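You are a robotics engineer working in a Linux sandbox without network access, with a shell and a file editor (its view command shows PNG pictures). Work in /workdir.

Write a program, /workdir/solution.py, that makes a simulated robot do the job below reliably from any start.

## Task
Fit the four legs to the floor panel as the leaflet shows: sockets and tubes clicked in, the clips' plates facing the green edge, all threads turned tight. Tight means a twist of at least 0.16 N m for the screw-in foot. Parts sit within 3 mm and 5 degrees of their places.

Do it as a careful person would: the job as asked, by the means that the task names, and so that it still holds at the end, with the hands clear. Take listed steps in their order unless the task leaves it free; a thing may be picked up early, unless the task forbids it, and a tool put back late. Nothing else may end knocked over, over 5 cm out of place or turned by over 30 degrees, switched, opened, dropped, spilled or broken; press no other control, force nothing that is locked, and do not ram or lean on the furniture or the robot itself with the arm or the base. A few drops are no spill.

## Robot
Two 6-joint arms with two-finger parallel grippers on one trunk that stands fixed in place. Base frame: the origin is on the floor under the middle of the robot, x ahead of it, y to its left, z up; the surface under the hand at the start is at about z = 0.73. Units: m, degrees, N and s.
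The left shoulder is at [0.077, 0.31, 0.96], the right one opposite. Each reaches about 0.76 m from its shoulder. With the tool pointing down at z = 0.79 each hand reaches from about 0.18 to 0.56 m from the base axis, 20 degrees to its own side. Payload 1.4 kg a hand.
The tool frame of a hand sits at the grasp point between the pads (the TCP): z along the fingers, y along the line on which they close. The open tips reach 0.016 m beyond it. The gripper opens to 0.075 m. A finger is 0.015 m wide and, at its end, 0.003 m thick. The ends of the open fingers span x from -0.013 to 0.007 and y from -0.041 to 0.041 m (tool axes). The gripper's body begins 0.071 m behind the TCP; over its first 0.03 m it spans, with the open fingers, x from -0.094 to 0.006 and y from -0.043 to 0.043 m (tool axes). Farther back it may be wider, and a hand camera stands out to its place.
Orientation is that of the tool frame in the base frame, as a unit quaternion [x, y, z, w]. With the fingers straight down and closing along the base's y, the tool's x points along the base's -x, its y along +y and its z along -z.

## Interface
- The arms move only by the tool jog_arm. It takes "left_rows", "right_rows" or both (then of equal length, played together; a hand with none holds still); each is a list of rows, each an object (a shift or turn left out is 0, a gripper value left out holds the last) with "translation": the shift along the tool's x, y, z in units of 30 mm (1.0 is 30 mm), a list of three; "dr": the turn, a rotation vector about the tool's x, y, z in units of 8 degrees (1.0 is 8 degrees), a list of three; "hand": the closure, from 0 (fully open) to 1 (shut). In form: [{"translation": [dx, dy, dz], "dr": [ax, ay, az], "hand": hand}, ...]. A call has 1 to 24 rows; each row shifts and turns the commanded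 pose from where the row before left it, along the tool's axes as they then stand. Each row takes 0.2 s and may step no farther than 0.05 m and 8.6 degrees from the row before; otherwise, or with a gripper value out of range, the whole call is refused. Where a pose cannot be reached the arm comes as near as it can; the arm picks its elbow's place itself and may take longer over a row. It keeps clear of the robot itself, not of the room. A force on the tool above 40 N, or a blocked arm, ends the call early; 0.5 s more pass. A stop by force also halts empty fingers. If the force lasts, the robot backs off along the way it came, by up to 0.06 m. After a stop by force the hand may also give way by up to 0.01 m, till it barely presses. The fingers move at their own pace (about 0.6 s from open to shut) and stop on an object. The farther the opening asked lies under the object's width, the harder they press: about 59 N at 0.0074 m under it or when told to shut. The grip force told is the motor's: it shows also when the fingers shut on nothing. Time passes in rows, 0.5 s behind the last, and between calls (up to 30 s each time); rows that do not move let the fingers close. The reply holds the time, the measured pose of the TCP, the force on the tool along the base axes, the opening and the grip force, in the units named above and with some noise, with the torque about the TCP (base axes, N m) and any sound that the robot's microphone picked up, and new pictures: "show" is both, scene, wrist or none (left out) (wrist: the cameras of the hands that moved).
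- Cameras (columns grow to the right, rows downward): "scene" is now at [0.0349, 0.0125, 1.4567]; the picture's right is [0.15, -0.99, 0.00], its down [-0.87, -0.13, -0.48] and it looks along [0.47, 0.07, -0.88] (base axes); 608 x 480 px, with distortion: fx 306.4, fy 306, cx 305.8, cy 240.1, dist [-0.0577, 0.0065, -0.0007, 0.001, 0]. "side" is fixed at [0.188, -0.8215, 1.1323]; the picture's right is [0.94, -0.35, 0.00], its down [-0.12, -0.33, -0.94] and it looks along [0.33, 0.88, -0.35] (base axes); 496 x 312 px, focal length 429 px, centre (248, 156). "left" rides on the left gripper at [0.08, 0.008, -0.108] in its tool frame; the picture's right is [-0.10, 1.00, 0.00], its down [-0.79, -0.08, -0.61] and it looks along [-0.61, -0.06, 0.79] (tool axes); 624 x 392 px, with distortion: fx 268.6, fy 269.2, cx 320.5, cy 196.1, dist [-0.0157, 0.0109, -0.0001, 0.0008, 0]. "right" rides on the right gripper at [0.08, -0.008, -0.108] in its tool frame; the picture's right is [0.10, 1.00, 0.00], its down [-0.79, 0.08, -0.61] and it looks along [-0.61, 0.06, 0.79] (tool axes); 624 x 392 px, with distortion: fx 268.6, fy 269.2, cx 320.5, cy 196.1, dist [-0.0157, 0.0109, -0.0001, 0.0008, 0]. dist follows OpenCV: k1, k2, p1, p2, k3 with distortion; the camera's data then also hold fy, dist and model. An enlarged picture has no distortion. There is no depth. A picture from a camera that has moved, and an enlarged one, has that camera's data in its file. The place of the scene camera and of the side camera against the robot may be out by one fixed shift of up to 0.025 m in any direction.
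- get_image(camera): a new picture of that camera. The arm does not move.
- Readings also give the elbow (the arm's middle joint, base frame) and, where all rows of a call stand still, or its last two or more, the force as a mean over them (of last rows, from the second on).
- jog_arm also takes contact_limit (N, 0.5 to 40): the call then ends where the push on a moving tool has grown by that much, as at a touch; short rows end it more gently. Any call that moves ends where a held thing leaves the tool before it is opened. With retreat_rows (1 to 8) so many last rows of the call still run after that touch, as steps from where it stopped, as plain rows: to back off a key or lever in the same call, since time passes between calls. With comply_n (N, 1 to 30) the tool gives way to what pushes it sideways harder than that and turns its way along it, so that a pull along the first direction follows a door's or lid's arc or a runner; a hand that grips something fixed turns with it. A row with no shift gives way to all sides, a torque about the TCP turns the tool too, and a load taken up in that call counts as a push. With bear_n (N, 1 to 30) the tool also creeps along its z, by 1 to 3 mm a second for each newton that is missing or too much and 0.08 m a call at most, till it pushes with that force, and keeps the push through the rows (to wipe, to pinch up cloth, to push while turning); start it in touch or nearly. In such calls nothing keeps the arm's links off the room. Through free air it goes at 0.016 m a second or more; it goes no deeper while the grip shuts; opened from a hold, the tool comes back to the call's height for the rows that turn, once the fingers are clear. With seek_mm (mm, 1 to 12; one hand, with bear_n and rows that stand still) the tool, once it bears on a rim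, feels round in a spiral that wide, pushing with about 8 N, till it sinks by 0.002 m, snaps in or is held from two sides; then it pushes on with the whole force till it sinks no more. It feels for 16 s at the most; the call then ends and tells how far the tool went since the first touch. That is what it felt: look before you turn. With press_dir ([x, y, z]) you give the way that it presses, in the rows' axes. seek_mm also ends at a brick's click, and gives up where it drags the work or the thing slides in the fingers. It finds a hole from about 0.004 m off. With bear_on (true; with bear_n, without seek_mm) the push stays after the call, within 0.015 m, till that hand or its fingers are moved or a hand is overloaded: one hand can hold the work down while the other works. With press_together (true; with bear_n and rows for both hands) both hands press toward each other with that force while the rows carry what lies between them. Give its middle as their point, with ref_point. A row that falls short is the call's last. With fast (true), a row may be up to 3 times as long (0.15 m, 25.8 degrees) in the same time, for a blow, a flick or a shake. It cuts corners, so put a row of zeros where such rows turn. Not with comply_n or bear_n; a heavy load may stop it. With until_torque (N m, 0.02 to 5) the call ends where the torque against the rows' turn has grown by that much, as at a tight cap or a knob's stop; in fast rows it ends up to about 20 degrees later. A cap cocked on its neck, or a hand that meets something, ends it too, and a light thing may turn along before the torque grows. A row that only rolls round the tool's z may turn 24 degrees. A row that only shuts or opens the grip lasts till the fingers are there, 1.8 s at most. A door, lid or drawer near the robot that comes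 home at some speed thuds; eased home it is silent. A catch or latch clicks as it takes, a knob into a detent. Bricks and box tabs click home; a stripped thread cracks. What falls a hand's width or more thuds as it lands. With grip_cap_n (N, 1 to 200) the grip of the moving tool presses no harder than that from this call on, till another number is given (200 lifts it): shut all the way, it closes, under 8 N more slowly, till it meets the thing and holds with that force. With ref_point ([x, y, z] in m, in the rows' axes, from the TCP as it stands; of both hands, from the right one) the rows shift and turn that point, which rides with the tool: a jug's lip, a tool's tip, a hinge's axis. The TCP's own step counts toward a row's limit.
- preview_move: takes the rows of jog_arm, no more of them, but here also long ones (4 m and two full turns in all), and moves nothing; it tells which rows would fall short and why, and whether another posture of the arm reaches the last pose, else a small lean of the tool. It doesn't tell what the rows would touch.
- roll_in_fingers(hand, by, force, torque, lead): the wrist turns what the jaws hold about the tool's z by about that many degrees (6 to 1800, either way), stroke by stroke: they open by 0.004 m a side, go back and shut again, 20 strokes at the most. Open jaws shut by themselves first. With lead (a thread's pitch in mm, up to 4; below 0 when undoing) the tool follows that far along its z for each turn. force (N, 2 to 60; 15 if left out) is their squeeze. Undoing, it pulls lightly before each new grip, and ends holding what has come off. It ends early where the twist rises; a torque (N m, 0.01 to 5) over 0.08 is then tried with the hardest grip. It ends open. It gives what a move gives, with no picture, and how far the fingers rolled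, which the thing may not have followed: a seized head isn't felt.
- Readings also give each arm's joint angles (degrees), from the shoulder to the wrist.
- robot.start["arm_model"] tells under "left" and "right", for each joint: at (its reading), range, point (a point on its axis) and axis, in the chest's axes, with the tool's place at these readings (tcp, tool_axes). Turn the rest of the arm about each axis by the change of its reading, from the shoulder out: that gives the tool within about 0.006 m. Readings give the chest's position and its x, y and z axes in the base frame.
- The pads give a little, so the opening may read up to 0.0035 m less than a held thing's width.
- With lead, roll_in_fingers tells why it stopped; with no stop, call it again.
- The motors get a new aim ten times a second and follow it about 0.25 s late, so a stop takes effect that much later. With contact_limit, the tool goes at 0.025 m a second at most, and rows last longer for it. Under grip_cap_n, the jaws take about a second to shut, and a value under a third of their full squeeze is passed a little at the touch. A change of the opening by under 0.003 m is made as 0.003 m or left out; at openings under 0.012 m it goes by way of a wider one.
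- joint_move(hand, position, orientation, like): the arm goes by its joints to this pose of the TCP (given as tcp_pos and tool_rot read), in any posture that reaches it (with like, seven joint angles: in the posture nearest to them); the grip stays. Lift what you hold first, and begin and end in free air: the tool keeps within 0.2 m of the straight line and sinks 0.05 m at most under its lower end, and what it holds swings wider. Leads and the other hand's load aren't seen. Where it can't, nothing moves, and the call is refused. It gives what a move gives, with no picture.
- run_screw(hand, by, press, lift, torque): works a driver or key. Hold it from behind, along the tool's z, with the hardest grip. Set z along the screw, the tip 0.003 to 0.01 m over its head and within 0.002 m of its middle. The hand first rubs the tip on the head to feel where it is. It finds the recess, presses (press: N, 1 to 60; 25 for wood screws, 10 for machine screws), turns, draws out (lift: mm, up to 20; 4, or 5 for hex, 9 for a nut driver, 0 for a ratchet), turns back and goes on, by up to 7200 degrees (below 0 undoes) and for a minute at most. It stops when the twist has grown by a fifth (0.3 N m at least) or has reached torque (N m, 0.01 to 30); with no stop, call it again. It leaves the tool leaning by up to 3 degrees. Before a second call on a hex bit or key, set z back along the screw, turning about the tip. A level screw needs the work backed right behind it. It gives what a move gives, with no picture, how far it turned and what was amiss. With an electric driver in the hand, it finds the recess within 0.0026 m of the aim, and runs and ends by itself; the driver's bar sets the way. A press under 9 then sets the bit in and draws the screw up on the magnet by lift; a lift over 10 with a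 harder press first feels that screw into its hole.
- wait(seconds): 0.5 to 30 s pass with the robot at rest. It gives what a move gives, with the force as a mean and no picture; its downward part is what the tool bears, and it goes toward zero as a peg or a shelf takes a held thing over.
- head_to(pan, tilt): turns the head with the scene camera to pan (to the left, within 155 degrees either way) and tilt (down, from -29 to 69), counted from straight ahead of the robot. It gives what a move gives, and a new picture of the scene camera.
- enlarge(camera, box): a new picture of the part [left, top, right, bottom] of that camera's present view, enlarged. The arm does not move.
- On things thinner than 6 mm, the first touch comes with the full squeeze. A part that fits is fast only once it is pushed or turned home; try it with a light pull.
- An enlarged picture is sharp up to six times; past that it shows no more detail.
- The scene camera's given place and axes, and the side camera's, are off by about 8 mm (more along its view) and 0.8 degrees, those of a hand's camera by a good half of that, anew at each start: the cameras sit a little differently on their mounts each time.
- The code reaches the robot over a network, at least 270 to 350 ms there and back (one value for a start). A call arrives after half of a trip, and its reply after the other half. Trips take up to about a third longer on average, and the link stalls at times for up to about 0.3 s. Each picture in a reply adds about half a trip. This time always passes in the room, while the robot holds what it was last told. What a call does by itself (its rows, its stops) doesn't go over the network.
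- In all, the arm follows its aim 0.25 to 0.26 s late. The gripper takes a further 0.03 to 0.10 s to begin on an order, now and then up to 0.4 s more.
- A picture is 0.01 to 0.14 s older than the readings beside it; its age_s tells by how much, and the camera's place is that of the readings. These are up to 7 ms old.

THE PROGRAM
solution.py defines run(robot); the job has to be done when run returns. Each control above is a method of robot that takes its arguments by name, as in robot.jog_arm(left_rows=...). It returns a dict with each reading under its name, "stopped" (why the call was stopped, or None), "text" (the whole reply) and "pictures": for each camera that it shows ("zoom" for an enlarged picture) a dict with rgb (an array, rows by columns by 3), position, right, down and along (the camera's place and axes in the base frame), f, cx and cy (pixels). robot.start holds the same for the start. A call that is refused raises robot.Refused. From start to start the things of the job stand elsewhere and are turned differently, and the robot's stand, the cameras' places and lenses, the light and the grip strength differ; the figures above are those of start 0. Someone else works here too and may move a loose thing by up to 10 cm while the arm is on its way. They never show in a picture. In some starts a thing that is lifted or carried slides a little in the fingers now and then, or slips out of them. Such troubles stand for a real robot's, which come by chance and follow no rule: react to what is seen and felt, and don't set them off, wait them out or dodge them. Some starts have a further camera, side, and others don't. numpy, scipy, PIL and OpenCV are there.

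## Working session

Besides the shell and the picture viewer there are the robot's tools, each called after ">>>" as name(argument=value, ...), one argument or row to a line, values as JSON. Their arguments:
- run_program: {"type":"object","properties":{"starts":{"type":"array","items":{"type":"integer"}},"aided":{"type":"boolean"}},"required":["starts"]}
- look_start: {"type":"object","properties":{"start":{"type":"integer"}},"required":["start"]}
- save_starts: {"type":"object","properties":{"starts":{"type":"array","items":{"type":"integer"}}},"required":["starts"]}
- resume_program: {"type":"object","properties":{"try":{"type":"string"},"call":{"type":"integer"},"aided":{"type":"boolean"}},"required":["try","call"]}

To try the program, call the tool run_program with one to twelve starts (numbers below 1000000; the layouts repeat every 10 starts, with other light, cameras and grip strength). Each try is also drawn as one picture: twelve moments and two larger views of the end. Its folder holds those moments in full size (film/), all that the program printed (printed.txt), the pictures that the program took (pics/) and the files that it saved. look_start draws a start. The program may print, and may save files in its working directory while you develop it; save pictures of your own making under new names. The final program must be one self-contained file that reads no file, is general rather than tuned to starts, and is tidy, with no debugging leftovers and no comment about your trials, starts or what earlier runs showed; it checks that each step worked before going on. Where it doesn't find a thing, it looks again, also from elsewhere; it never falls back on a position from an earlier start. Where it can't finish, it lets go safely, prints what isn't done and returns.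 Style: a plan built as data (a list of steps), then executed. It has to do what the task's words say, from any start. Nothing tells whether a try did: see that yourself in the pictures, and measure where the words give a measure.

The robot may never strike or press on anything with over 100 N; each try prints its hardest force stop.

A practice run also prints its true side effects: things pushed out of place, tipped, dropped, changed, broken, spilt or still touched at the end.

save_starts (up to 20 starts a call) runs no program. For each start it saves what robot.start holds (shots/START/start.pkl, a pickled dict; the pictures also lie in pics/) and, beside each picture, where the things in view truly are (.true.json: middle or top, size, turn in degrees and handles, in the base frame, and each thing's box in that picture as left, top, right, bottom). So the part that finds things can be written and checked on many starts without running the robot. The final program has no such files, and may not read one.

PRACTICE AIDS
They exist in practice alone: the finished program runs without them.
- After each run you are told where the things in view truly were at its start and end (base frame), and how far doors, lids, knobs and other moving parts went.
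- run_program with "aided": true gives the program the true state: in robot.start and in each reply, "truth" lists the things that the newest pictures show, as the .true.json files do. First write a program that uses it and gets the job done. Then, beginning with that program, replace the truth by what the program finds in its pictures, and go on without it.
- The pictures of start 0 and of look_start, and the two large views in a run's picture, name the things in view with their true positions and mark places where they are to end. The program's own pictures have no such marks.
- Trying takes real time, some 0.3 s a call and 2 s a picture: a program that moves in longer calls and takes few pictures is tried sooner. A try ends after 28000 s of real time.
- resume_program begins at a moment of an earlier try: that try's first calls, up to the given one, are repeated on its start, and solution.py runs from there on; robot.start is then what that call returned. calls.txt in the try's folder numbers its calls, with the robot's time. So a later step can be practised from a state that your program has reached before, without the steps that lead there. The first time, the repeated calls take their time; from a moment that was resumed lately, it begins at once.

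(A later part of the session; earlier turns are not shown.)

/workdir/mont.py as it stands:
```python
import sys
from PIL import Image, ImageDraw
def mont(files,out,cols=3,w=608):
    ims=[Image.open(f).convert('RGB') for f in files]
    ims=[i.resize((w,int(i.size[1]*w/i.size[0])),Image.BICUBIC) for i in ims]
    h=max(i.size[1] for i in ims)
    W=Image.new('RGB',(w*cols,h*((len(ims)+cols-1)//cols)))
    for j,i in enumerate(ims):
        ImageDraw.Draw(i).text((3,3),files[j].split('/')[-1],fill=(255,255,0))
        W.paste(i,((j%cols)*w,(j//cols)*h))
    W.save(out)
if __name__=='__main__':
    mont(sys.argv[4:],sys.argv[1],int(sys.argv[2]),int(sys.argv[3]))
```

```bash
cd /workdir && cat $(ls -d runs/* | tail -1)/printed.txt | cut -c1-400
```

```text
/workdir/runs/003_start0 2 3.13.15 (main, Aug  5 2026, 12:25:43) [GCC 15.3.0] ['.link', 'solution.py', 'printed.txt', 'pics']
## preview_move {'right_rows': [{'translation': [-20, 0, 0]}]} real 0.21
right hand would fall short: row 1 (row 1: joint 4 at its end (1 is at the shoulder); short by 0.46 m and 0.0 degrees; no clear posture reaches the last pose from here) dict_keys(['stopped', 'text', 'right hand would fall short', 'pictures'])
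## preview_move {'right_rows': [{'translation': [0, 0, 0]}]} real 0.21
every row is in reach dict_keys(['stopped', 'text', 'every row is in reach', 'pictures'])
## jog_arm {'right_rows': [{}]} real 0.60
time: 1.6
left_tcp_pos: [0.2728, 0.4447, 0.9551]
left_tool_rot: [-0.006, 1.0, -0.001, -0.01]
left_wrist_force: [-0.3, -0.4, -0.5]
left_mean force: [-0.01, 0.17, 0.32]
left_torque: [0.02, -0.02, 0.01]
left_width: 0.0749
left_gripper_force: 0.1
left_joint angles: [-29.2, 6.2, 0.0, 103.9, 70.9, 90.4, -28.6]
left_elbow: [0.1022, 0.324, 1.222]
right_tcp_pos: [0.3015, -0.1378, 0.9581]
right_tool_rot: [-0.008, 1.0, 0.006, -0.002]
right_wrist_force: [-0.4, 1.1, -0.5]
right_mean force: [-0.13, -0.12, 0.13]
right_torque: [-0.03, 0.01, -0.01]
right_width: 0.0749
right_gripper_force: 0.1
right_joint angles: [29.4, 12.4, 0.0, 95.9, 71.6, 89.3, 28.5]
right_elbow: [0.127, -0.2622, 1.2179]
right joints allow a turn about the tool's z of: [90.0, -150.0]
chest position: [0.0001, 0.0001, 0.9599]
chest axes: [[1.0, 0.0, 0.0], [0.0, 1.0, 0.0], [0.0, 0.0, 1.0]]
head pan, tilt: [8.8, 61.5] dict_keys(['stopped', 'text', 'time', 'left_tcp_pos', 'left_tool_rot', 'left_wrist_force', 'left_mean force', 'left_torque', 'left_width', 'left_gripper_force', 'left_joint angles', 'left_elbow', 'right_tcp_pos', 'right_tool_rot', 'right_wrist_force', 'right_mean force', 'right_torque', 'right_width', 'right_gripper_force', 'right_joint angles', 'right_elbow', "right jo
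## jog_arm {'right_rows': [{}]} real 0.58
    2.6 [0.3015, -0.1378, 0.9581] [-0.008, 1.0, 0.006, -0.002] [29.4, 12.4, 0.0, 95.9, 71.6, 89.3, 28.5] [-0.1, -0.3, -0.4] [0.0, -0.03, -0.03] None
## jog_arm {'right_rows': [{}]} real 0.57
    3.6 [0.3015, -0.1378, 0.9581] [-0.008, 1.0, 0.006, -0.002] [29.4, 12.4, 0.0, 95.9, 71.6, 89.3, 28.5] [0.6, 0.3, 0.1] [-0.05, -0.01, -0.01] None
## jog_arm {'right_rows': [{}]} real 0.59
    4.7 [0.3015, -0.1378, 0.9581] [-0.008, 1.0, 0.006, -0.002] [29.4, 12.4, 0.0, 95.9, 71.6, 89.3, 28.5] [0.1, 0.3, 0.5] [-0.03, -0.02, -0.01] None
## jog_arm {'right_rows': [{'translation': [-1, 0, 0]}]} real 0.60
    5.7 [0.3297, -0.1365, 0.9588] [-0.002, 1.0, 0.009, 0.006] [27.2, 17.1, 0.0, 89.6, 72.3, 89.4, 27.1] [-5.2, -1.5, -2.0] [0.05, 0.0, -0.09] None
## jog_arm {'right_rows': [{'translation': [-1, 0, 0]}]} real 0.82
    6.8 [0.3617, -0.1353, 0.9607] [-0.002, 1.0, 0.011, 0.01] [25.3, 23.2, 0.0, 80.7, 74.5, 89.4, 25.1] [-4.6, -1.4, -1.3] [0.06, 0.0, -0.07] None
## jog_arm {'right_rows': [{}]} real 0.57
    7.8 [0.3582, -0.1372, 0.9615] [-0.004, 1.0, 0.007, 0.003] [25.2, 23.2, 0.0, 80.7, 75.4, 89.4, 24.7] [-6.9, -2.1, -2.9] [0.04, -0.04, -0.05] None
## jog_arm {'right_rows': [{}]} real 0.57
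    8.8 [0.3583, -0.1372, 0.9615] [-0.004, 1.0, 0.007, 0.003] [25.2, 23.2, 0.0, 80.6, 75.4, 89.4, 24.7] [-5.8, -1.8, -2.9] [0.01, -0.06, -0.04] None
## jog_arm {'right_rows': [{'translation': [1, 0, 0]}]} real 0.57
    9.8 [0.3308, -0.1408, 0.9555] [-0.011, 1.0, -0.002, -0.016] [26.7, 19.5, 0.0, 87.5, 74.6, 89.4, 25.4] [4.8, 1.1, 1.7] [-0.08, 0.01, 0.08] None
## jog_arm {'right_rows': [{'translation': [1, 0, 0]}]} real 0.57
    10.9 [0.3027, -0.1401, 0.9558] [-0.014, 1.0, 0.0, -0.012] [29.0, 13.8, 0.0, 94.9, 72.6, 89.3, 27.4] [4.2, 1.7, 1.6] [-0.04, 0.02, 0.01] None
## jog_arm {'right_rows': [{'translation': [-0.03333333333333333, 0, 0]}]} real 0.76
    11.9 [0.3049, -0.1389, 0.9551] [-0.011, 1.0, 0.002, -0.008] [29.0, 13.7, 0.0, 94.9, 72.0, 89.3, 27.7] [3.6, 1.5, 0.8] [-0.01, 0.01, 0.05] None
## jog_arm {'right_rows': [{'translation': [-0.03333333333333333, 0, 0]}]} real 0.56
    13.0 [0.3048, -0.139, 0.9552] [-0.011, 1.0, 0.002, -0.008] [29.0, 13.7, 0.0, 94.9, 72.0, 89.3, 27.7] [3.1, 0.8, 0.5] [-0.04, 0.03, 0.06] None
## jog_arm {'right_rows': [{'translation': [-0.03333333333333333, 0, 0]}]} real 0.56
    14.0 [0.3046, -0.1389, 0.9551] [-0.011, 1.0, 0.002, -0.008] [29.0, 13.7, 0.0, 94.9, 72.0, 89.3, 27.7] [1.2, 0.5, 0.5] [0.0, -0.02, 0.08] None
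## jog_arm {'right_rows': [{'translation': [-0.03333333333333333, 0, 0]}]} real 0.55
    15.0 [0.3047, -0.1389, 0.9551] [-0.011, 1.0, 0.002, -0.008] [29.0, 13.7, 0.0, 94.9, 72.0, 89.3, 27.7] [-0.5, 0.1, -1.0] [0.01, -0.02, 0.05] None
## jog_arm {'right_rows': [{'translation': [-0.03333333333333333, 0, 0]}]} real 0.56
    16.1 [0.3047, -0.139, 0.955] [-0.011, 1.0, 0.002, -0.008] [29.0, 13.7, 0.0, 95.0, 72.0, 89.3, 27.7] [-0.8, -0.8, -0.6] [0.01, 0.01, 0.03] None
## jog_arm {'right_rows': [{'translation': [-0.03333333333333333, 0, 0]}]} real 0.78
    17.1 [0.3048, -0.139, 0.9551] [-0.011, 1.0, 0.002, -0.008] [29.0, 13.7, 0.0, 94.9, 72.0, 89.3, 27.7] [-0.8, -1.1, -1.2] [0.02, 0.01, 0.04] None
## jog_arm {'right_rows': [{'translation': [-0.03333333333333333, 0, 0]}]} real 0.58
    18.1 [0.3049, -0.1391, 0.955] [-0.01, 1.0, 0.002, -0.008] [28.9, 13.7, 0.0, 94.9, 72.0, 89.3, 27.7] [-2.6, -1.3, -2.1] [-0.01, 0.01, 0.04] None
## jog_arm {'right_rows': [{'translation': [-0.03333333333333333, 0, 0]}]} real 0.54
    19.2 [0.3058, -0.1389, 0.9557] [-0.01, 1.0, 0.002, -0.007] [28.9, 13.8, 0.0, 94.8, 72.0, 89.3, 27.7] [-3.6, -2.1, -2.1] [0.02, 0.01, 0.02] None
## jog_arm {'right_rows': [{'translation': [0, 0.03333333333333333, 0]}]} real 0.54
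    20.2 [0.3059, -0.1388, 0.9558] [-0.011, 1.0, 0.003, -0.006] [28.9, 13.8, 0.0, 94.7, 72.0, 89.3, 27.7] [-2.8, -1.0, -2.3] [0.0, 0.03, 0.03] None
## jog_arm {'right_rows': [{'translation': [0, 0.03333333333333333, 0]}]} real 0.55
    21.2 [0.3069, -0.1377, 0.9568] [-0.01, 1.0, 0.004, -0.005] [28.9, 13.8, 0.0, 94.5, 72.0, 89.3, 27.7] [-3.8, -2.8, -2.2] [0.0, 0.04, 0.03] None
## jog_arm {'right_rows': [{'translation': [0, 0.03333333333333333, 0]}]} real 0.82
    22.3 [0.3069, -0.1374, 0.9569] [-0.011, 1.0, 0.004, -0.005] [29.0, 13.8, 0.0, 94.4, 72.0, 89.3, 27.7] [-3.4, -2.2, -1.4] [0.0, -0.01, 0.06] None
## jog_arm {'right_rows': [{'translation': [0, 0.03333333333333333, 0]}]} real 0.62
    23.3 [0.307, -0.1372, 0.9569] [-0.01, 1.0, 0.004, -0.003] [29.0, 13.8, 0.0, 94.4, 71.9, 89.3, 27.8] [-3.2, -2.3, -2.0] [-0.02, 0.02, 0.06] None
## jog_arm {'right_rows': [{'translation': [0, 0.03333333333333333, 0]}]} real 0.56
    24.4 [0.3068, -0.137, 0.957] [-0.009, 1.0, 0.004, -0.003] [29.1, 13.8, 0.0, 94.4, 72.0, 89.3, 27.9] [-3.7, -3.5, -2.9] [0.0, 0.01, 0.09] None
## jog_arm {'right_rows': [{'translation': [0, 0.03333333333333333, 0]}]} real 0.54
    25.4 [0.3065, -0.1357, 0.9569] [-0.01, 1.0, 0.004, -0.003] [29.3, 13.8, 0.0, 94.4, 71.9, 89.3, 28.1] [-2.9, -3.2, -2.7] [0.02, -0.01, 0.06] None
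## jog_arm {'right_rows': [{'translation': [0, 0.03333333333333333, 0]}]} real 0.53
    26.4 [0.3078, -0.1347, 0.9585] [-0.01, 1.0, 0.006, -0.001] [29.3, 13.8, 0.0, 94.0, 71.9, 89.3, 28.2] [-4.5, -3.4, -1.8] [0.01, -0.04, 0.06] None
## jog_arm {'right_rows': [{'translation': [0, 0.03333333333333333, 0]}]} real 0.73
    27.5 [0.3076, -0.1341, 0.9587] [-0.01, 1.0, 0.006, -0.001] [29.4, 13.8, 0.0, 93.9, 72.0, 89.3, 28.3] [-3.5, -3.2, -2.8] [0.02, 0.0, 0.08] None
## jog_arm {'right_rows': [{'translation': [0, -0.03333333333333333, 0]}]} real 0.54
    28.5 [0.3078, -0.134, 0.9587] [-0.01, 1.0, 0.007, 0.0] [29.4, 13.8, 0.0, 93.9, 71.9, 89.3, 28.3] [-4.9, -4.7, -3.1] [0.0, -0.01, 0.06] None
## jog_arm {'right_rows': [{'translation': [0, -0.03333333333333333, 0]}]} real 0.55
    29.6 [0.308, -0.1341, 0.9587] [-0.01, 1.0, 0.007, 0.0] [29.4, 13.8, 0.0, 93.9, 71.9, 89.3, 28.3] [-5.0, -3.6, -2.3] [0.0, -0.02, 0.01] None
## jog_arm {'right_rows': [{'translation': [0, -0.03333333333333333, 0]}]} real 0.55
    30.6 [0.3086, -0.1344, 0.9589] [-0.01, 1.0, 0.007, 0.0] [29.3, 13.8, 0.0, 93.9, 71.9, 89.3, 28.2] [-3.1, -1.1, -0.6] [0.04, 0.0, 0.03] None
## jog_arm {'right_rows': [{'translation': [0, -0.03333333333333333, 0]}]} real 0.55
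    31.6 [0.3088, -0.1346, 0.959] [-0.009, 1.0, 0.007, 0.0] [29.2, 13.8, 0.0, 93.8, 71.9, 89.3, 28.2] [-1.2, -1.2, 0.2] [0.0, 0.0, -0.01] None
## jog_arm {'right_rows': [{'translation': [0, -0.03333333333333333, 0]}]} real 0.75
    32.7 [0.3089, -0.1352, 0.9589] [-0.008, 1.0, 0.007, 0.0] [29.1, 13.8, 0.0, 93.8, 71.9, 89.3, 28.2] [-1.1, 0.0, 0.0] [0.04, -0.02, 0.0] None
## jog_arm {'right_rows': [{'translation': [0, -0.03333333333333333, 0]}]} real 0.54
    33.7 [0.3089, -0.1352, 0.9589] [-0.008, 1.0, 0.007, 0.0] [29.1, 13.8, 0.0, 93.8, 71.9, 89.3, 28.2] [-1.6, 0.3, -0.3] [0.01, 0.01, 0.0] None
## jog_arm {'right_rows': [{'translation': [0, -0.03333333333333333, 0]}]} real 0.54
    34.7 [0.309, -0.1353, 0.9589] [-0.008, 1.0, 0.007, 0.0] [29.1, 13.8, 0.0, 93.8, 71.9, 89.3, 28.2] [-1.5, -0.9, 0.3] [0.01, 0.0, -0.03] None
## jog_arm {'right_rows': [{'translation': [0, -0.03333333333333333, 0]}]} real 0.54
    35.8 [0.3091, -0.1355, 0.959] [-0.008, 1.0, 0.007, 0.0] [29.1, 13.8, 0.0, 93.8, 72.0, 89.3, 28.2] [-0.7, 0.8, 0.8] [0.01, -0.01, -0.03] None
## jog_arm {'right_rows': [{'translation': [0, -0.2, 0]}, {'translation': [0, -0.2, 0]}, {'translation': [0, -0.2, 0]}, {'translation': [0, -0.2, 0]}, {'translat real 2.91
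    41.4 [0.3141, -0.28, 0.9551] [-0.003, 1.0, 0.0, -0.009] [3.9, 7.0, 0.0, 103.0, 71.0, 89.9, 3.4] [4.0, 1.6, 1.0] [-0.06, 0.04, -0.06] None
## wait {'seconds': 10} real 5.33
time: 52.2
left_tcp_pos: [0.2726, 0.4447, 0.9551]
left_tool_rot: [-0.006, 1.0, -0.001, -0.01]
left_wrist_force: [0.5, 0.9, 0.0]
left_mean force: [0.12, 0.01, 0.03]
left_torque: [0.01, 0.0, 0.02]
left_width: 0.0749
left_gripper_force: 0.1
left_joint angles: [-29.3, 6.2, 0.0, 103.9, 70.9, 90.4, -28.6]
left_elbow: [0.1022, 0.324, 1.222]
right_tcp_pos: [0.3135, -0.2809, 0.9549]
right_tool_rot: [-0.004, 1.0, 0.0, -0.009]
right_wrist_force: [4.9, 0.5, 1.0]
right_mean force: [4.11, 1.29, 0.96]
right_torque: [-0.07, 0.02, -0.05]
right_width: 0.0749
right_gripper_force: 0.0
right_joint angles: [3.7, 6.9, 0.0, 103.1, 71.0, 89.9, 3.2]
right_elbow: [0.1121, -0.2971, 1.2222]
chest position: [0.0001, 0.0001, 0.9599]
chest axes: [[1.0, 0.0, 0.0], [0.0, 1.0, 0.0], [0.0, 0.0, 1.0]]
head pan, tilt: [8.8, 61.5]
## joint_move {'hand': 'right', 'position': [0.2, -0.45, 1.0], 'orientation': [0, 1, 0, 0]} real 1.03
time: 53.7
left_tcp_pos: [0.2727, 0.4446, 0.9551]
left_tool_rot: [-0.006, 1.0, -0.001, -0.01]
left_wrist_force: [0.9, -0.3, 0.5]
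left_torque: [0.02, 0.01, -0.03]
left_width: 0.0749
left_gripper_force: 0.0
left_joint angles: [-29.2, 6.2, 0.0, 103.9, 70.9, 90.4, -28.6]
left_elbow: [0.1022, 0.324, 1.222]
right_tcp_pos: [0.2039, -0.4535, 1.0013]
right_tool_rot: [0.019, 1.0, -0.007, 0.003]
right_wrist_force: [2.7, -1.8, 1.6]
right_torque: [-0.03, -0.01, -0.05]
right_width: 0.0749
right_gripper_force: 0.0
right_joint angles: [-39.3, -6.8, 0.0, 106.0, 79.9, 90.4, -37.1]
right_elbow: [0.0511, -0.2929, 1.222]
chest position: [0.0001, 0.0001, 0.9599]
chest axes: [[1.0, -0.0001, 0.0], [0.0001, 1.0, 0.0], [0.0, 0.0, 1.0]]
head pan, tilt: [8.7, 61.5]
## jog_arm {'right_rows': [{}]} real 0.54
    54.8 [0.203, -0.454, 1.0009] [0.005, 1.0, -0.006, 0.001] [-39.3, -6.8, 0.0, 106.3, 80.0, 90.4, -38.7] [2.7, -2.3, 2.0] [-0.06, -0.01, -0.02] None
## head_to {'pan': 0, 'tilt': 55} real 1.56
time: 56.2
left_tcp_pos: [0.2726, 0.4447, 0.9551]
left_tool_rot: [-0.006, 1.0, -0.001, -0.01]
left_wrist_force: [-0.2, 0.5, -0.3]
left_torque: [-0.02, 0.0, 0.0]
left_width: 0.0749
left_gripper_force: 0.1
left_joint angles: [-29.3, 6.2, 0.0, 103.9, 70.9, 90.4, -28.6]
left_elbow: [0.1022, 0.324, 1.222]
right_tcp_pos: [0.2029, -0.4539, 1.0008]
right_tool_rot: [0.005, 1.0, -0.006, 0.001]
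right_wrist_force: [3.4, -1.5, 2.0]
right_torque: [-0.06, 0.0, -0.07]
right_width: 0.0749
right_gripper_force: 0.0
right_joint angles: [-39.3, -6.8, 0.0, 106.3, 80.0, 90.4, -38.7]
right_elbow: [0.0511, -0.2929, 1.222]
chest position: [0.0001, 0.0001, 0.9599]
chest axes: [[1.0, 0.0, 0.0], [0.0, 1.0, 0.0], [0.0, 0.0, 1.0]]
head pan, tilt: [0.1, 55.1] {'position': array([4.6300e-02, 1.0000e-04, 1.4664e+00]), 'right': array([ 0.0012, -1.    ,  0.    ]), 'down': array([-0.8201, -0.0009, -0.5722]), 'along': array([ 5.722e-01,  7.000e-04, -8.201e-01]), 'f': 306.4, 'cx': 305.8, 'cy': 240.1, 'fy': 306.0, 'dist': array([-0.0577,  0.0065, -0.0007,  0.001 ,  0.    ]), 'model': 'radial', 'age_s': 0.053}
## get_image {'camera': 'right'} real 0.72
taken dict_keys(['stopped', 'text', 'taken', 'pictures'])
```

```bash
cd /workdir && python3 - <<'E'
import pickle, numpy as np
from scipy.spatial.transform import Rotation as Ro
from scipy.optimize import least_squares
D=[]
for s in range(20):
    d=pickle.load(open(f'shots/{s}/start.pkl','rb'))
    for side,sg in(('left',-1),('right',1)):
        m=d['arm_model'][side]; j=np.radians(m['at'])
        q=np.array([sg*j[0],j[1],j[3],j[4],sg*(j[5]-np.pi/2),sg*j[6]])
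        D.append((sg,q,np.array(m['tcp']),np.array(m['tool_axes']),np.array(m['point'])))
    if s<12:
        print(s,list(d['pictures']),d['head pan, tilt'],d['left_tcp_pos'],d['right_tcp_pos'],d['chest position'][2],[round(d['pictures'][c]['f']) for c in('scene','left','right')],d['pictures']['scene']['position'])
        for side in('left','right'):
            R=Ro.from_quat(d[side+'_tool_rot']).as_matrix(); p=d['pictures'][side]
            print('    ',np.round(R.T@(p['position']-d[side+'_tcp_pos']),4),np.round(R.T@p['along'],3),p['rgb'].shape,end='')
        print()
def fk(x,sg,q):
    r0,l2,l3,o3,l4,l5,ex=x
    R=Ro.from_euler('z',q[0]).as_matrix(); Y=lambda a:Ro.from_euler('y',a).as_matrix()
    p=np.array([.06,-sg*.3,0])+R@[r0,0,0]; e=p+R@Y(q[1])@[0,0,l2]; w=e+R@Y(q[1]+q[2])@[-o3,0,l3]
    Rp=R@Y(q[1]+q[2]+q[3]); w5=w+Rp@[0,0,l4]; Rt=Rp@Ro.from_euler('XZ',q[4:]).as_matrix()
    return e,w,w5+Rt@[ex,0,l5],Rt
def res(x):
    o=[]
    for sg,q,t,A,P in D:
        e,w,p,R=fk(x,sg,q); o+=[e-P[3],w-P[4],p-t,(R.T-A).ravel()*.1]
    return np.concatenate(o)
r=least_squares(res,[.02,.264,.245,.06,.075,.165,.044]); print(r.x,np.abs(r.fun).max())
E
```

```text
0 ['scene', 'right', 'left', 'side'] [8.8, 61.5] [0.2727, 0.4448, 0.9551] [0.3016, -0.1379, 0.9581] 0.9599 [306, 269, 269] [0.0349 0.0125 1.4567]
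     [ 0.0806  0.008  -0.1079] [-0.61  -0.061  0.79 ] (392, 624, 3)     [ 0.0803 -0.0075 -0.1065] [-0.61   0.058  0.79 ] (392, 624, 3)
1 ['scene', 'right', 'left', 'side'] [-3.3, 61.0] [0.3061, 0.3778, 0.9567] [0.291, -0.2655, 0.9574] 0.9602 [300, 269, 269] [ 0.0365 -0.0048  1.4573]
     [ 0.0794  0.0078 -0.1081] [-0.611 -0.06   0.789] (392, 624, 3)     [ 0.0796 -0.0076 -0.1069] [-0.61   0.059  0.79 ] (392, 624, 3)
2 ['scene', 'right', 'left', 'side'] [-1.2, 58.9] [0.281, 0.4359, 0.9557] [0.3246, -0.2235, 0.9573] 0.9599 [268, 269, 269] [ 0.0402 -0.0018  1.4604]
     [ 0.0801  0.0084 -0.1077] [-0.608 -0.058  0.792] (392, 624, 3)     [ 0.0804 -0.0076 -0.1066] [-0.608  0.06   0.792] (392, 624, 3)
3 ['scene', 'right', 'left', 'side'] [7.3, 61.6] [0.2594, 0.4668, 0.9815] [0.3149, -0.1034, 0.9576] 0.96 [330, 269, 269] [0.035  0.0104 1.4565]
     [ 0.0797  0.0084 -0.1078] [-0.608 -0.061  0.791] (392, 624, 3)     [ 0.0798 -0.0077 -0.1071] [-0.608  0.059  0.792] (392, 624, 3)
4 ['scene', 'right', 'left', 'side'] [3.2, 66.9] [0.312, 0.1161, 0.9976] [0.2552, -0.4707, 1.0039] 0.9601 [283, 269, 269] [0.026  0.0041 1.4494]
     [ 0.0799  0.0072 -0.1078] [-0.61  -0.056  0.79 ] (392, 624, 3)     [ 0.0797 -0.0082 -0.107 ] [-0.609  0.062  0.791] (392, 624, 3)
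5 ['scene', 'right', 'left', 'side'] [2.3, 63.2] [0.3032, 0.3912, 0.9957] [0.2908, -0.2657, 0.9847] 0.9599 [313, 269, 269] [0.0328 0.0032 1.4543]
     [ 0.0794  0.0087 -0.1078] [-0.608 -0.061  0.791] (392, 624, 3)     [ 0.0798 -0.0075 -0.1069] [-0.608  0.059  0.792] (392, 624, 3)
6 ['scene', 'right', 'left', 'side'] [6.6, 58.8] [0.2733, 0.4459, 0.9542] [0.2486, -0.4781, 0.9827] 0.9602 [338, 269, 269] [0.0397 0.0099 1.4606]
     [ 0.0794  0.0082 -0.1077] [-0.609 -0.059  0.791] (392, 624, 3)     [ 0.0796 -0.0074 -0.1072] [-0.609  0.06   0.791] (392, 624, 3)
7 ['scene', 'right', 'left', 'side'] [-6.7, 58.2] [0.3157, 0.3466, 0.9553] [0.269, -0.3229, 0.9875] 0.96 [314, 269, 269] [ 0.0407 -0.0102  1.4614]
     [ 0.0798  0.0072 -0.1079] [-0.61  -0.058  0.79 ] (392, 624, 3)     [ 0.0796 -0.0079 -0.1069] [-0.609  0.061  0.791] (392, 624, 3)
8 ['scene', 'right', 'left', 'side'] [-4.0, 54.7] [0.2841, 0.4253, 0.987] [0.235, -0.4931, 1.002] 0.96 [263, 269, 269] [ 0.0467 -0.0065  1.4671]
     [ 0.0802  0.0073 -0.1077] [-0.609 -0.059  0.791] (392, 624, 3)     [ 0.0798 -0.0081 -0.1069] [-0.609  0.06   0.791] (392, 624, 3)
9 ['scene', 'right', 'left', 'side'] [9.2, 63.6] [0.2779, 0.4433, 1.0012] [0.3467, -0.1878, 0.9577] 0.96 [300, 269, 269] [0.0311 0.0125 1.4537]
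     [ 0.0803  0.0074 -0.1077] [-0.609 -0.061  0.791] (392, 624, 3)     [ 0.0799 -0.0082 -0.1071] [-0.609  0.06   0.791] (392, 624, 3)
10 ['scene', 'right', 'left', 'side'] [11.8, 62.2] [0.2727, 0.4453, 0.9542] [0.3374, -0.2026, 0.9575] 0.9599 [269, 269, 269] [0.0328 0.0165 1.4557]
     [ 0.0792  0.0072 -0.1079] [-0.609 -0.06   0.791] (392, 624, 3)     [ 0.0791 -0.0081 -0.1064] [-0.608  0.06   0.791] (392, 624, 3)
11 ['scene', 'right', 'left', 'side'] [-11.3, 63.2] [0.3062, 0.3771, 0.9559] [0.27, -0.2873, 1.0119] 0.9601 [261, 269, 269] [ 0.0313 -0.0155  1.4542]
     [ 0.0799  0.0086 -0.1077] [-0.611 -0.061  0.789] (392, 624, 3)     [ 0.08   -0.0072 -0.1066] [-0.61   0.057  0.79 ] (392, 624, 3)
[0.02000994 0.26400547 0.24499057 0.05999417 0.07493834 0.16536641
 0.04399599] 8.717751701317611e-05
```

```bash
mkdir -p /workdir/src /workdir/exp && cd /workdir && cat > src/a_base.py <<'E'
import itertools
from dataclasses import dataclass, field

import cv2
import numpy as np
from scipy import ndimage
from scipy.optimize import least_squares
from scipy.spatial.transform import Rotation

# --------------------------------------------------------------------------------------
# Poses (4 x 4 matrices; metres and radians)
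# --------------------------------------------------------------------------------------

DEG = np.pi / 180
MM = 1e-3
EX, EY, EZ = np.eye(3)
norm = np.linalg.norm


def unit(v):
    v = np.asarray(v, float)
    return v / np.maximum(norm(v, axis=-1, keepdims=True), 1e-12)


def rot(vector):
    return Rotation.from_rotvec(vector).as_matrix()


def rotvec(matrix):
    return Rotation.from_matrix(matrix).as_rotvec()


def pose(R=np.eye(3), p=np.zeros(3)):
    R, p = np.asarray(R, float), np.asarray(p, float)
    T = np.zeros(np.broadcast_shapes(R.shape[:-2], p.shape[:-1]) + (4, 4))
    T[..., :3, :3], T[..., :3, 3], T[..., 3, 3] = R, p, 1
    return T


def shift(x=0.0, y=0.0, z=0.0):
    return pose(p=(x, y, z))


def inverse(T):
    Rt = np.swapaxes(T[..., :3, :3], -1, -2)
    return pose(Rt, -(Rt @ T[..., :3, 3:])[..., 0])


def apply(T, points):
    points = np.asarray(points, float)
    if points.ndim == 1:
        return T[..., :3, :3] @ points + T[..., :3, 3]
    return points @ np.swapaxes(T[..., :3, :3], -1, -2) + T[..., None, :3, 3]


def nudged(T, step):
    """T after a small shift and turn (six numbers) in its own axes."""
    return T @ pose(rot(step[3:]), step[:3])


def between(A, B):
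    """The shift and turn, in A's axes, that lead from pose A to pose B."""
    D = inverse(A) @ B
    return np.concatenate([D[..., :3, 3], rotvec(D[..., :3, :3])], -1)


def angle(u, v):
    return np.arccos(np.clip(np.sum(unit(u) * unit(v), -1), -1, 1))


def swing(u, v):
    """The shortest rotation that turns direction u into direction v."""
    axis = np.cross(u, v)
    if norm(axis) < 1e-9:
        axis = np.cross(u, EX if abs(unit(u)[0]) < 0.9 else EY)
    return rot(unit(axis) * angle(u, v))


def wrap(a):
    return (a + np.pi) % (2 * np.pi) - np.pi


def heading(azimuth):
    return np.stack([np.cos(azimuth), np.sin(azimuth), np.zeros(np.shape(azimuth))], -1)


# --------------------------------------------------------------------------------------
# Arm kinematics
# --------------------------------------------------------------------------------------

SIDES = ("left", "right")
MIRROR = {"left": -1.0, "right": 1.0}
ARM_BASE = {"left": np.array([0.06, 0.3, 0.96]), "right": np.array([0.06, -0.3, 0.96])}
LINKS = np.array([[0.02, 0, 0], [0, 0, 0.264], [-0.06, 0, 0.245],
                  [0, 0, 0.075], [0, 0, 0], [0.044, 0, 0.1653]])
JOINT_AXES = np.array([EZ, EY, EY, EY, EX, EZ])
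JOINT_LOW = np.array([-140, -88, 14, -88, -88, -118]) * DEG
JOINT_HIGH = np.array([140, 118, 175, 88, 88, 118]) * DEG


def chain(side, q):
    """Joint points, joint axes and the tool pose for joint angles q (..., 6)."""
    q = np.asarray(q, float)
    R = np.broadcast_to(np.eye(3), q.shape[:-1] + (3, 3))
    p = np.broadcast_to(ARM_BASE[side], q.shape[:-1] + (3,))
    points, axes = [], []
    for i, axis in enumerate(JOINT_AXES):
        points.append(p)
        axes.append(R @ axis)
        c, s = np.cos(q[..., i, None, None]), np.sin(q[..., i, None, None])
        R = R @ (c * np.eye(3) + s * np.cross(np.eye(3), axis) + (1 - c) * np.outer(axis, axis))
        p = p + R @ LINKS[i]
    return np.stack(points, -2), np.stack(axes, -2), pose(R, p)


def forward(side, q):
    return chain(side, q)[2]


def jacobian(side, q):
    """Base-frame shift of the TCP and turn of the tool for each joint (..., 6, 6)."""
    points, axes, T = chain(side, q)
    return np.swapaxes(np.concatenate([np.cross(axes, T[..., None, :3, 3] - points), axes], -1), -1, -2)


def solve_joints(side, T):
    """Joint angles for tool poses T, and the room left to the nearest joint limit (< 0: out of reach)."""
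    R = T[..., :3, :3]
    wrist = T[..., :3, 3] - R @ LINKS[5] - ARM_BASE[side]
    q1 = np.arctan2(wrist[..., 1], wrist[..., 0])
    out, across = heading(q1), heading(q1 + np.pi / 2)
    q5 = -np.arcsin(np.clip(np.sum(R[..., 2] * across, -1), -1, 1))
    pitch = np.pi - np.arctan2(np.sum(R[..., 2] * out, -1), -R[..., 2, 2])
    q6 = np.arctan2(np.sum(R[..., 0] * across, -1), np.sum(R[..., 1] * across, -1))
    r = np.hypot(wrist[..., 0], wrist[..., 1]) - LINKS[0, 0] - LINKS[3, 2] * np.sin(pitch)
    h = wrist[..., 2] - LINKS[3, 2] * np.cos(pitch)
    upper, fore = norm(LINKS[1]), norm(LINKS[2])
    stretch = (r * r + h * h - upper ** 2 - fore ** 2) / (2 * upper * fore)
    bend = np.arccos(np.clip(stretch, -1, 1))
    q2 = np.arctan2(r, h) - np.arctan2(fore * np.sin(bend), upper + fore * np.cos(bend))
    q3 = bend + np.arctan2(-LINKS[2, 0], LINKS[2, 2])
    q = np.stack([q1, q2, q3, pitch - q2 - q3, q5, q6], -1)
    room = np.minimum(q - JOINT_LOW, JOINT_HIGH - q).min(-1)
    return q, np.where(stretch > 1, np.minimum(room, 1 - stretch), room)


def tool_axes(azimuth, lean):
    """Tool axes with level jaws, the fingers leaning from straight down toward the azimuth."""
    return rot(EZ * azimuth) @ rot(EY * (np.pi - lean))


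E
cat > exp/common.py <<'E'
import pickle, time
class Rec:
    """dev recorder"""
    def __init__(s, robot):
        s._r=robot; s.Refused=robot.Refused; s.start=robot.start; s.f=open('log.pkl','wb'); s.n=0
        s._save('start',{},robot.start)
    def _save(s,name,k,r):
        r=dict(r); 
        if not r.get('stopped') and name in('jog_arm','enlarge','get_image') and not any(x in k for x in('bear_n','until_torque')): r.pop('text',None)
        r['pictures']={c:dict(p,rgb=cv2.imencode('.png',p['rgb'],[cv2.IMWRITE_PNG_COMPRESSION,1])[1]) for c,p in r.get('pictures',{}).items()}
        pickle.dump((s.n,name,k,r),s.f); s.f.flush()
    def note(s,tag,**k):
        pickle.dump((s.n,'note',{'tag':tag},dict(k,pictures={})),s.f); s.f.flush()
    def __getattr__(s,name):
        def f(**k):
            s.n+=1
            r=getattr(s._r,name)(**k); s._save(name,k,r); return r
        return f
E
cat > exp/simple.py <<'E'
np.set_printoptions(precision=4,suppress=True,linewidth=200)
def qof(r,side):
    j=np.radians(r[side+'_joint angles']); m=MIRROR[side]
    return np.array([m*j[0],j[1],j[3],j[4],m*(j[5]-np.pi/2),m*j[6]])
class B:
    def __init__(s,robot):
        s.r=Rec(robot); s.last=robot.start
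        s.cmd={a:forward(a,qof(s.last,a)) for a in SIDES}
    def jm(s,a,T):
        try: s.last=s.r.joint_move(hand=a,position=[float(x) for x in T[:3,3]],orientation=[float(x) for x in Rotation.from_matrix(T[:3,:3]).as_quat()])
        except s.r.Refused as e: print('refused',e); return None
        s.cmd[a]=T; s.r.note('cmd',**s.cmd); return s.last
    def rows(s,a,Ts,hand=None,**k):
        for i in range(0,len(Ts),24):
            rows=[]
            for T in Ts[i:i+24]:
                d=between(s.cmd[a],T); s.cmd[a]=T
                rows.append({'translation':(d[:3]/.03).tolist(),'dr':(d[3:]/DEG/8).tolist()})
                if hand is not None: rows[-1]['hand']=hand
            s.last=s.r.jog_arm(**{a+'_rows':rows},**k); s.r.note('cmd',**s.cmd)
            if s.last['stopped']: print('STOP',s.last['stopped']); break
        return s.last
    def line(s,a,T,step=.04,**k):
        d=between(s.cmd[a],T); n=int(max(norm(d[:3])/step,norm(d[3:])/DEG/8))+1
        return s.rows(a,[nudged(s.cmd[a],d*(i+1)/n) for i in range(n)],**k)
    def jline(s,a,T,**k):
        q0=solve_joints(a,s.cmd[a])[0]; q1=solve_joints(a,T)[0]
        for n in range(1,200):
            Ts=forward(a,q0+np.linspace(0,1,n+1)[:,None]*(q1-q0)); d=between(Ts[:-1],Ts[1:])
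            if norm(d[:,:3],axis=1).max()<.048 and norm(d[:,3:],axis=1).max()<8.4*DEG: break
        return s.rows(a,list(Ts[1:]),**k)
    def park(s,a):
        m=-MIRROR[a]; s.jline(a,pose(tool_axes(m*80*DEG,10*DEG),ARM_BASE[a]+heading(m*80*DEG)*.25+[0,0,.05]))
def proj(p,X):
    d=np.asarray(X)-p['position']; z=d@p['along']; x=d@p['right']/z; y=d@p['down']/z
    k=p.get('dist',np.zeros(5)); r2=x*x+y*y; g=1+k[0]*r2+k[1]*r2*r2
    return np.stack([p['cx']+p['f']*(x*g+2*k[2]*x*y+k[3]*(r2+2*x*x)),p['cy']+p.get('fy',p['f'])*(y*g+k[2]*(r2+2*y*y)+2*k[3]*x*y)],-1)
E
cat > exp/e1.py <<'E'
def run(robot):
    b=B(robot)
    for a in SIDES: b.park(a)
    r=b.r.head_to(pan=0,tilt=58)
    c=[t for t in r['truth'] if 'panel' in t['name']]
    c=np.array(c[0]['centre']) if c else np.array([.476,0.02,.748])
    r=b.r.head_to(pan=float(np.degrees(np.arctan2(c[1],c[0])))*.3,tilt=58); p=r['pictures']['scene']
    for dx in(-.11,.11):
        for dy in np.arange(-2,3)*.22:
            u,v=proj(p,c+[dx,dy,0]); w=p['f']*.2
            b.r.enlarge(camera='scene',box=[int(max(0,u-w)),int(v-w*.79),int(min(607,u+w)),int(v+w*.79)])
    rng=np.random.default_rng(int(p['f']*10))
    for a in SIDES:
        n=0
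        while n<22:
            tgt=c+[rng.uniform(-.1,.1),-MIRROR[a]*rng.uniform(-.05,.3),0]
            az=np.arctan2(*(tgt-ARM_BASE[a])[1::-1])+rng.uniform(-1,1)*(100 if n%3==0 else 40)*DEG
            R=tool_axes(az,rng.uniform(-20,35)*DEG); d=R@unit([-.45,0,.89]); z=rng.uniform(.885,.93)
            T=pose(R,tgt+d*(z-tgt[2])/d[2])
            if solve_joints(a,T)[1]<5*DEG or T[0,3]>c[0]+.04: continue
            if n==0: b.jline(a,shift(z=.04)@T)
            b.jline(a,T); b.rows(a,[T]*2,show='wrist'); n+=1
        b.line(a,shift(z=.04)@T); b.park(a)
E
cat src/a_base.py exp/common.py exp/simple.py exp/e1.py > solution.py
```

```text
(no output)
```

>>> run_program(
  starts=[0,1,2],
  aided=true,
)

```text
start 0: the program ran to its end; ended at 196 s after 108 calls; force stops 0; side effects: none; picture: runs/004_start0/film.png
truly, at the start (base frame, m): plinth clip middle [0.548, 0.525, 0.748], turned -30.0 degrees; plinth clip middle [0.54, 0.411, 0.748], turned 80.0 degrees; leg socket middle [0.313, 0.47, 0.758], turned 45.0 degrees; leg tube middle [0.311, -0.254, 0.755], turned 59.0 degrees; screw-in foot middle [0.607, -0.288, 0.758], turned 6.0 degrees; leg socket middle [0.443, 0.547, 0.757], turned 16.0 degrees; leg tube middle [0.47, -0.36, 0.753], turned -77.0 degrees; screw-in foot middle [0.481, -0.151, 0.76], turned 19.0 degrees; leg socket middle [0.552, 0.335, 0.757], turned 29.0 degrees; leg tube middle [0.474, -0.223, 0.786], turned 79.0 degrees; screw-in foot middle [0.615, -0.158, 0.758], turned -42.0 degrees; leg socket middle [0.424, 0.312, 0.758], turned -166.0 degrees; leg tube middle [0.311, -0.006, 0.755], turned 15.0 degrees; screw-in foot middle [0.292, -0.107, 0.758], turned -24.0 degrees; leg kit board middle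 [0.475, 0.11, 0.747], turned -90.0 degrees; unit floor panel middle [0.476, 0.11, 0.748], turned -90.0 degrees
truly, at the end (base frame, m): plinth clip middle [0.548, 0.525, 0.748], turned -30.0 degrees; plinth clip middle [0.54, 0.411, 0.748], turned 80.0 degrees; leg socket middle [0.313, 0.47, 0.758], turned 45.0 degrees; leg tube middle [0.311, -0.254, 0.755], turned 59.0 degrees; screw-in foot middle [0.607, -0.288, 0.758], turned 6.0 degrees; leg socket middle [0.443, 0.547, 0.757], turned 16.0 degrees; leg tube middle [0.47, -0.36, 0.753], turned -77.0 degrees; screw-in foot middle [0.481, -0.151, 0.76], turned 19.0 degrees; leg socket middle [0.552, 0.335, 0.757], turned 29.0 degrees; leg tube middle [0.474, -0.223, 0.786], turned 79.0 degrees; screw-in foot middle [0.615, -0.158, 0.758], turned -42.0 degrees; leg socket middle [0.424, 0.312, 0.758], turned -166.0 degrees; leg tube middle [0.311, -0.006, 0.755], turned 15.0 degrees; screw-in foot middle [0.292, -0.107, 0.758], turned -24.0 degrees
truly, parts that move: way bar (green end pushed in: it drives in; red: o slides from -5 (shut) to 5 (open) mm: 5 at the start, 5 to 5 on the way, 5 at the end

start 1: the program ran to its end; ended at 188 s after 108 calls; force stops 0; side effects: none; picture: runs/004_start1/film.png
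truly, at the start (base frame, m): plinth clip middle [0.593, 0.348, 0.748], turned -61.0 degrees; plinth clip middle [0.528, 0.166, 0.748], turned 126.0 degrees; leg socket middle [0.509, 0.372, 0.757], turned 93.0 degrees; leg tube middle [0.39, -0.434, 0.755], turned 163.0 degrees; screw-in foot middle [0.321, -0.413, 0.758], turned 86.0 degrees; leg socket middle [0.361, 0.158, 0.758], turned -83.0 degrees; leg tube middle [0.485, -0.256, 0.755], turned 168.0 degrees; screw-in foot middle [0.432, -0.334, 0.758], turned -159.0 degrees; leg socket middle [0.298, 0.312, 0.757], turned 123.0 degrees; leg tube middle [0.581, -0.481, 0.755], turned 85.0 degrees; screw-in foot middle [0.463, -0.473, 0.759], turned -44.0 degrees; leg socket middle [0.344, 0.393, 0.757], turned -177.0 degrees; leg tube middle [0.643, -0.368, 0.755], turned 43.0 degrees; screw-in foot middle [0.633, -0.277, 0.758], turned 147.0 degrees; leg kit board middle [0.475, -0.04, 0.747], turned -90.0 degrees; unit floor panel middle [0.476, -0.04, 0.748], turned -90.0 degrees
truly, at the end (base frame, m): plinth clip middle [0.593, 0.348, 0.748], turned -61.0 degrees; plinth clip middle [0.528, 0.166, 0.748], turned 126.0 degrees; leg socket middle [0.509, 0.372, 0.757], turned 93.0 degrees; leg tube middle [0.39, -0.434, 0.755], turned 163.0 degrees; screw-in foot middle [0.321, -0.413, 0.758], turned 86.0 degrees; leg socket middle [0.361, 0.158, 0.758], turned -83.0 degrees; leg tube middle [0.485, -0.256, 0.755], turned 168.0 degrees; screw-in foot middle [0.432, -0.334, 0.758], turned -159.0 degrees; leg socket middle [0.298, 0.312, 0.757], turned 123.0 degrees; leg tube middle [0.581, -0.481, 0.755], turned 85.0 degrees; screw-in foot middle [0.463, -0.473, 0.759], turned -44.0 degrees; leg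 socket middle [0.344, 0.393, 0.757], turned -177.0 degrees; leg tube middle [0.643, -0.368, 0.755], turned 43.0 degrees; screw-in foot middle [0.633, -0.277, 0.758], turned 147.0 degrees
truly, parts that move: way bar (green end pushed in: it drives in; red: o slides from -5 (shut) to 5 (open) mm: 5 at the start, 5 to 5 on the way, 5 at the end

start 2: the program ran to its end; ended at 202 s after 108 calls; force stops 0; side effects: none; picture: runs/004_start2/film.png
truly, at the start (base frame, m): plinth clip middle [0.636, 0.397, 0.748], turned -3.0 degrees; plinth clip middle [0.707, 0.329, 0.748], turned -3.0 degrees; leg socket middle [0.499, 0.461, 0.758], turned 10.0 degrees; leg tube middle [0.359, 0.122, 0.755], turned 16.0 degrees; screw-in foot middle [0.344, -0.122, 0.758], turned -130.0 degrees; leg socket middle [0.426, 0.249, 0.758], turned -1.0 degrees; leg tube middle [0.661, -0.291, 0.755], turned 2.0 degrees; screw-in foot middle [0.494, -0.411, 0.749], turned 35.0 degrees; leg socket middle [0.345, 0.416, 0.757], turned -127.0 degrees; leg tube middle [0.381, -0.301, 0.755], turned 94.0 degrees; screw-in foot middle [0.617, -0.356, 0.762], turned -72.0 degrees; leg socket middle [0.528, 0.252, 0.758], turned 107.0 degrees; leg tube middle [0.397, -0.349, 0.755], turned 88.0 degrees; screw-in foot middle [0.53, -0.172, 0.76], turned 162.0 degrees; leg kit board middle [0.525, 0.06, 0.747], turned -90.0 degrees; unit floor panel middle [0.526, 0.06, 0.748], turned -90.0 degrees
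truly, at the end (base frame, m): plinth clip middle [0.636, 0.397, 0.748], turned -3.0 degrees; plinth clip middle [0.707, 0.329, 0.748], turned -3.0 degrees; leg socket middle [0.499, 0.461, 0.758], turned 10.0 degrees; leg tube middle [0.359, 0.122, 0.755], turned 16.0 degrees; screw-in foot middle [0.344, -0.122, 0.758], turned -130.0 degrees; leg socket middle [0.426, 0.249, 0.758], turned -1.0 degrees; leg tube middle [0.661, -0.291, 0.755], turned 2.0 degrees; screw-in foot middle [0.494, -0.411, 0.749], turned 35.0 degrees; leg socket middle [0.345, 0.416, 0.757], turned -127.0 degrees; leg tube middle [0.381, -0.301, 0.755], turned 94.0 degrees; screw-in foot middle [0.617, -0.356, 0.762], turned -72.0 degrees; leg socket middle [0.528, 0.252, 0.758], turned 107.0 degrees; leg tube middle [0.397, -0.349, 0.755], turned 88.0 degrees; screw-in foot middle [0.53, -0.172, 0.76], turned 162.0 degrees
truly, parts that move: way bar (green end pushed in: it drives in; red: o slides from -5 (shut) to 5 (open) mm: 5 at the start, 5 to 5 on the way, 5 at the end
```

```bash
cd /workdir; ls -la --time-style=full-iso runs/*/log.pkl runs/*/solution.py; df -h /workdir
```

```text
-rw-r--r-- 1 agent agent      784 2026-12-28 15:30:21.832408775 +0000 runs/002_start0/solution.py
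-rw-r--r-- 1 agent agent     1771 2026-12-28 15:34:01.044996149 +0000 runs/003_start0/solution.py
-rw-r--r-- 1 agent agent 23986741 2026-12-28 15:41:08.041408458 +0000 runs/004_start0/log.pkl
-rw-r--r-- 1 agent agent     9376 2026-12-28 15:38:34.800074842 +0000 runs/004_start0/solution.py
-rw-r--r-- 1 agent agent 22687434 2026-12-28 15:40:59.463406429 +0000 runs/004_start1/log.pkl
-rw-r--r-- 1 agent agent     9376 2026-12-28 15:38:35.780052243 +0000 runs/004_start1/solution.py
-rw-r--r-- 1 agent agent 24101462 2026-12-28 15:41:04.151435920 +0000 runs/004_start2/log.pkl
-rw-r--r-- 1 agent agent     9376 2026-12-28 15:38:34.676577019 +0000 runs/004_start2/solution.py
Filesystem      Size  Used Avail Use% Mounted on
/dev/vda        252G  1.6G   80G   2% /
```

```bash
cd /workdir && ls runs/004_start0/pics/*.png | xargs -n1 basename | tr '\n' ' '; P=runs/004_start0/pics; python3 mont.py v/a.png 3 608 $(ls $P/*scene.png | tail -1) $(ls $P/*zoom.png | sed -n '2p;7p') $(ls $P/*left.png | sed -n '2p;3p;5p')  $(ls $P/*right.png | sed -n '2p;3p;5p')
```

```text
000_left.png 000_right.png 000_scene.png 000_side.png 004_scene.png 005_scene.png 006_zoom.png 007_zoom.png 008_zoom.png 009_zoom.png 010_zoom.png 011_zoom.png 012_zoom.png 013_zoom.png 014_zoom.png 015_zoom.png 019_left.png 022_left.png 025_left.png 027_left.png 030_left.png 032_left.png 035_left.png 038_left.png 040_left.png 043_left.png 045_left.png 048_left.png 051_left.png 053_left.png 056_left.png 059_left.png 061_left.png 064_left.png 066_left.png 069_left.png 071_left.png 074_left.png 080_right.png 083_right.png 085_right.png 088_right.png 091_right.png 093_right.png 096_right.png 098_right.png 101_right.png 103_right.png 106_right.png 108_right.png 110_right.png 113_right.png 115_right.png 118_right.png 120_right.png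 122_right.png 125_right.png 127_right.png 129_right.png 132_right.png 
```

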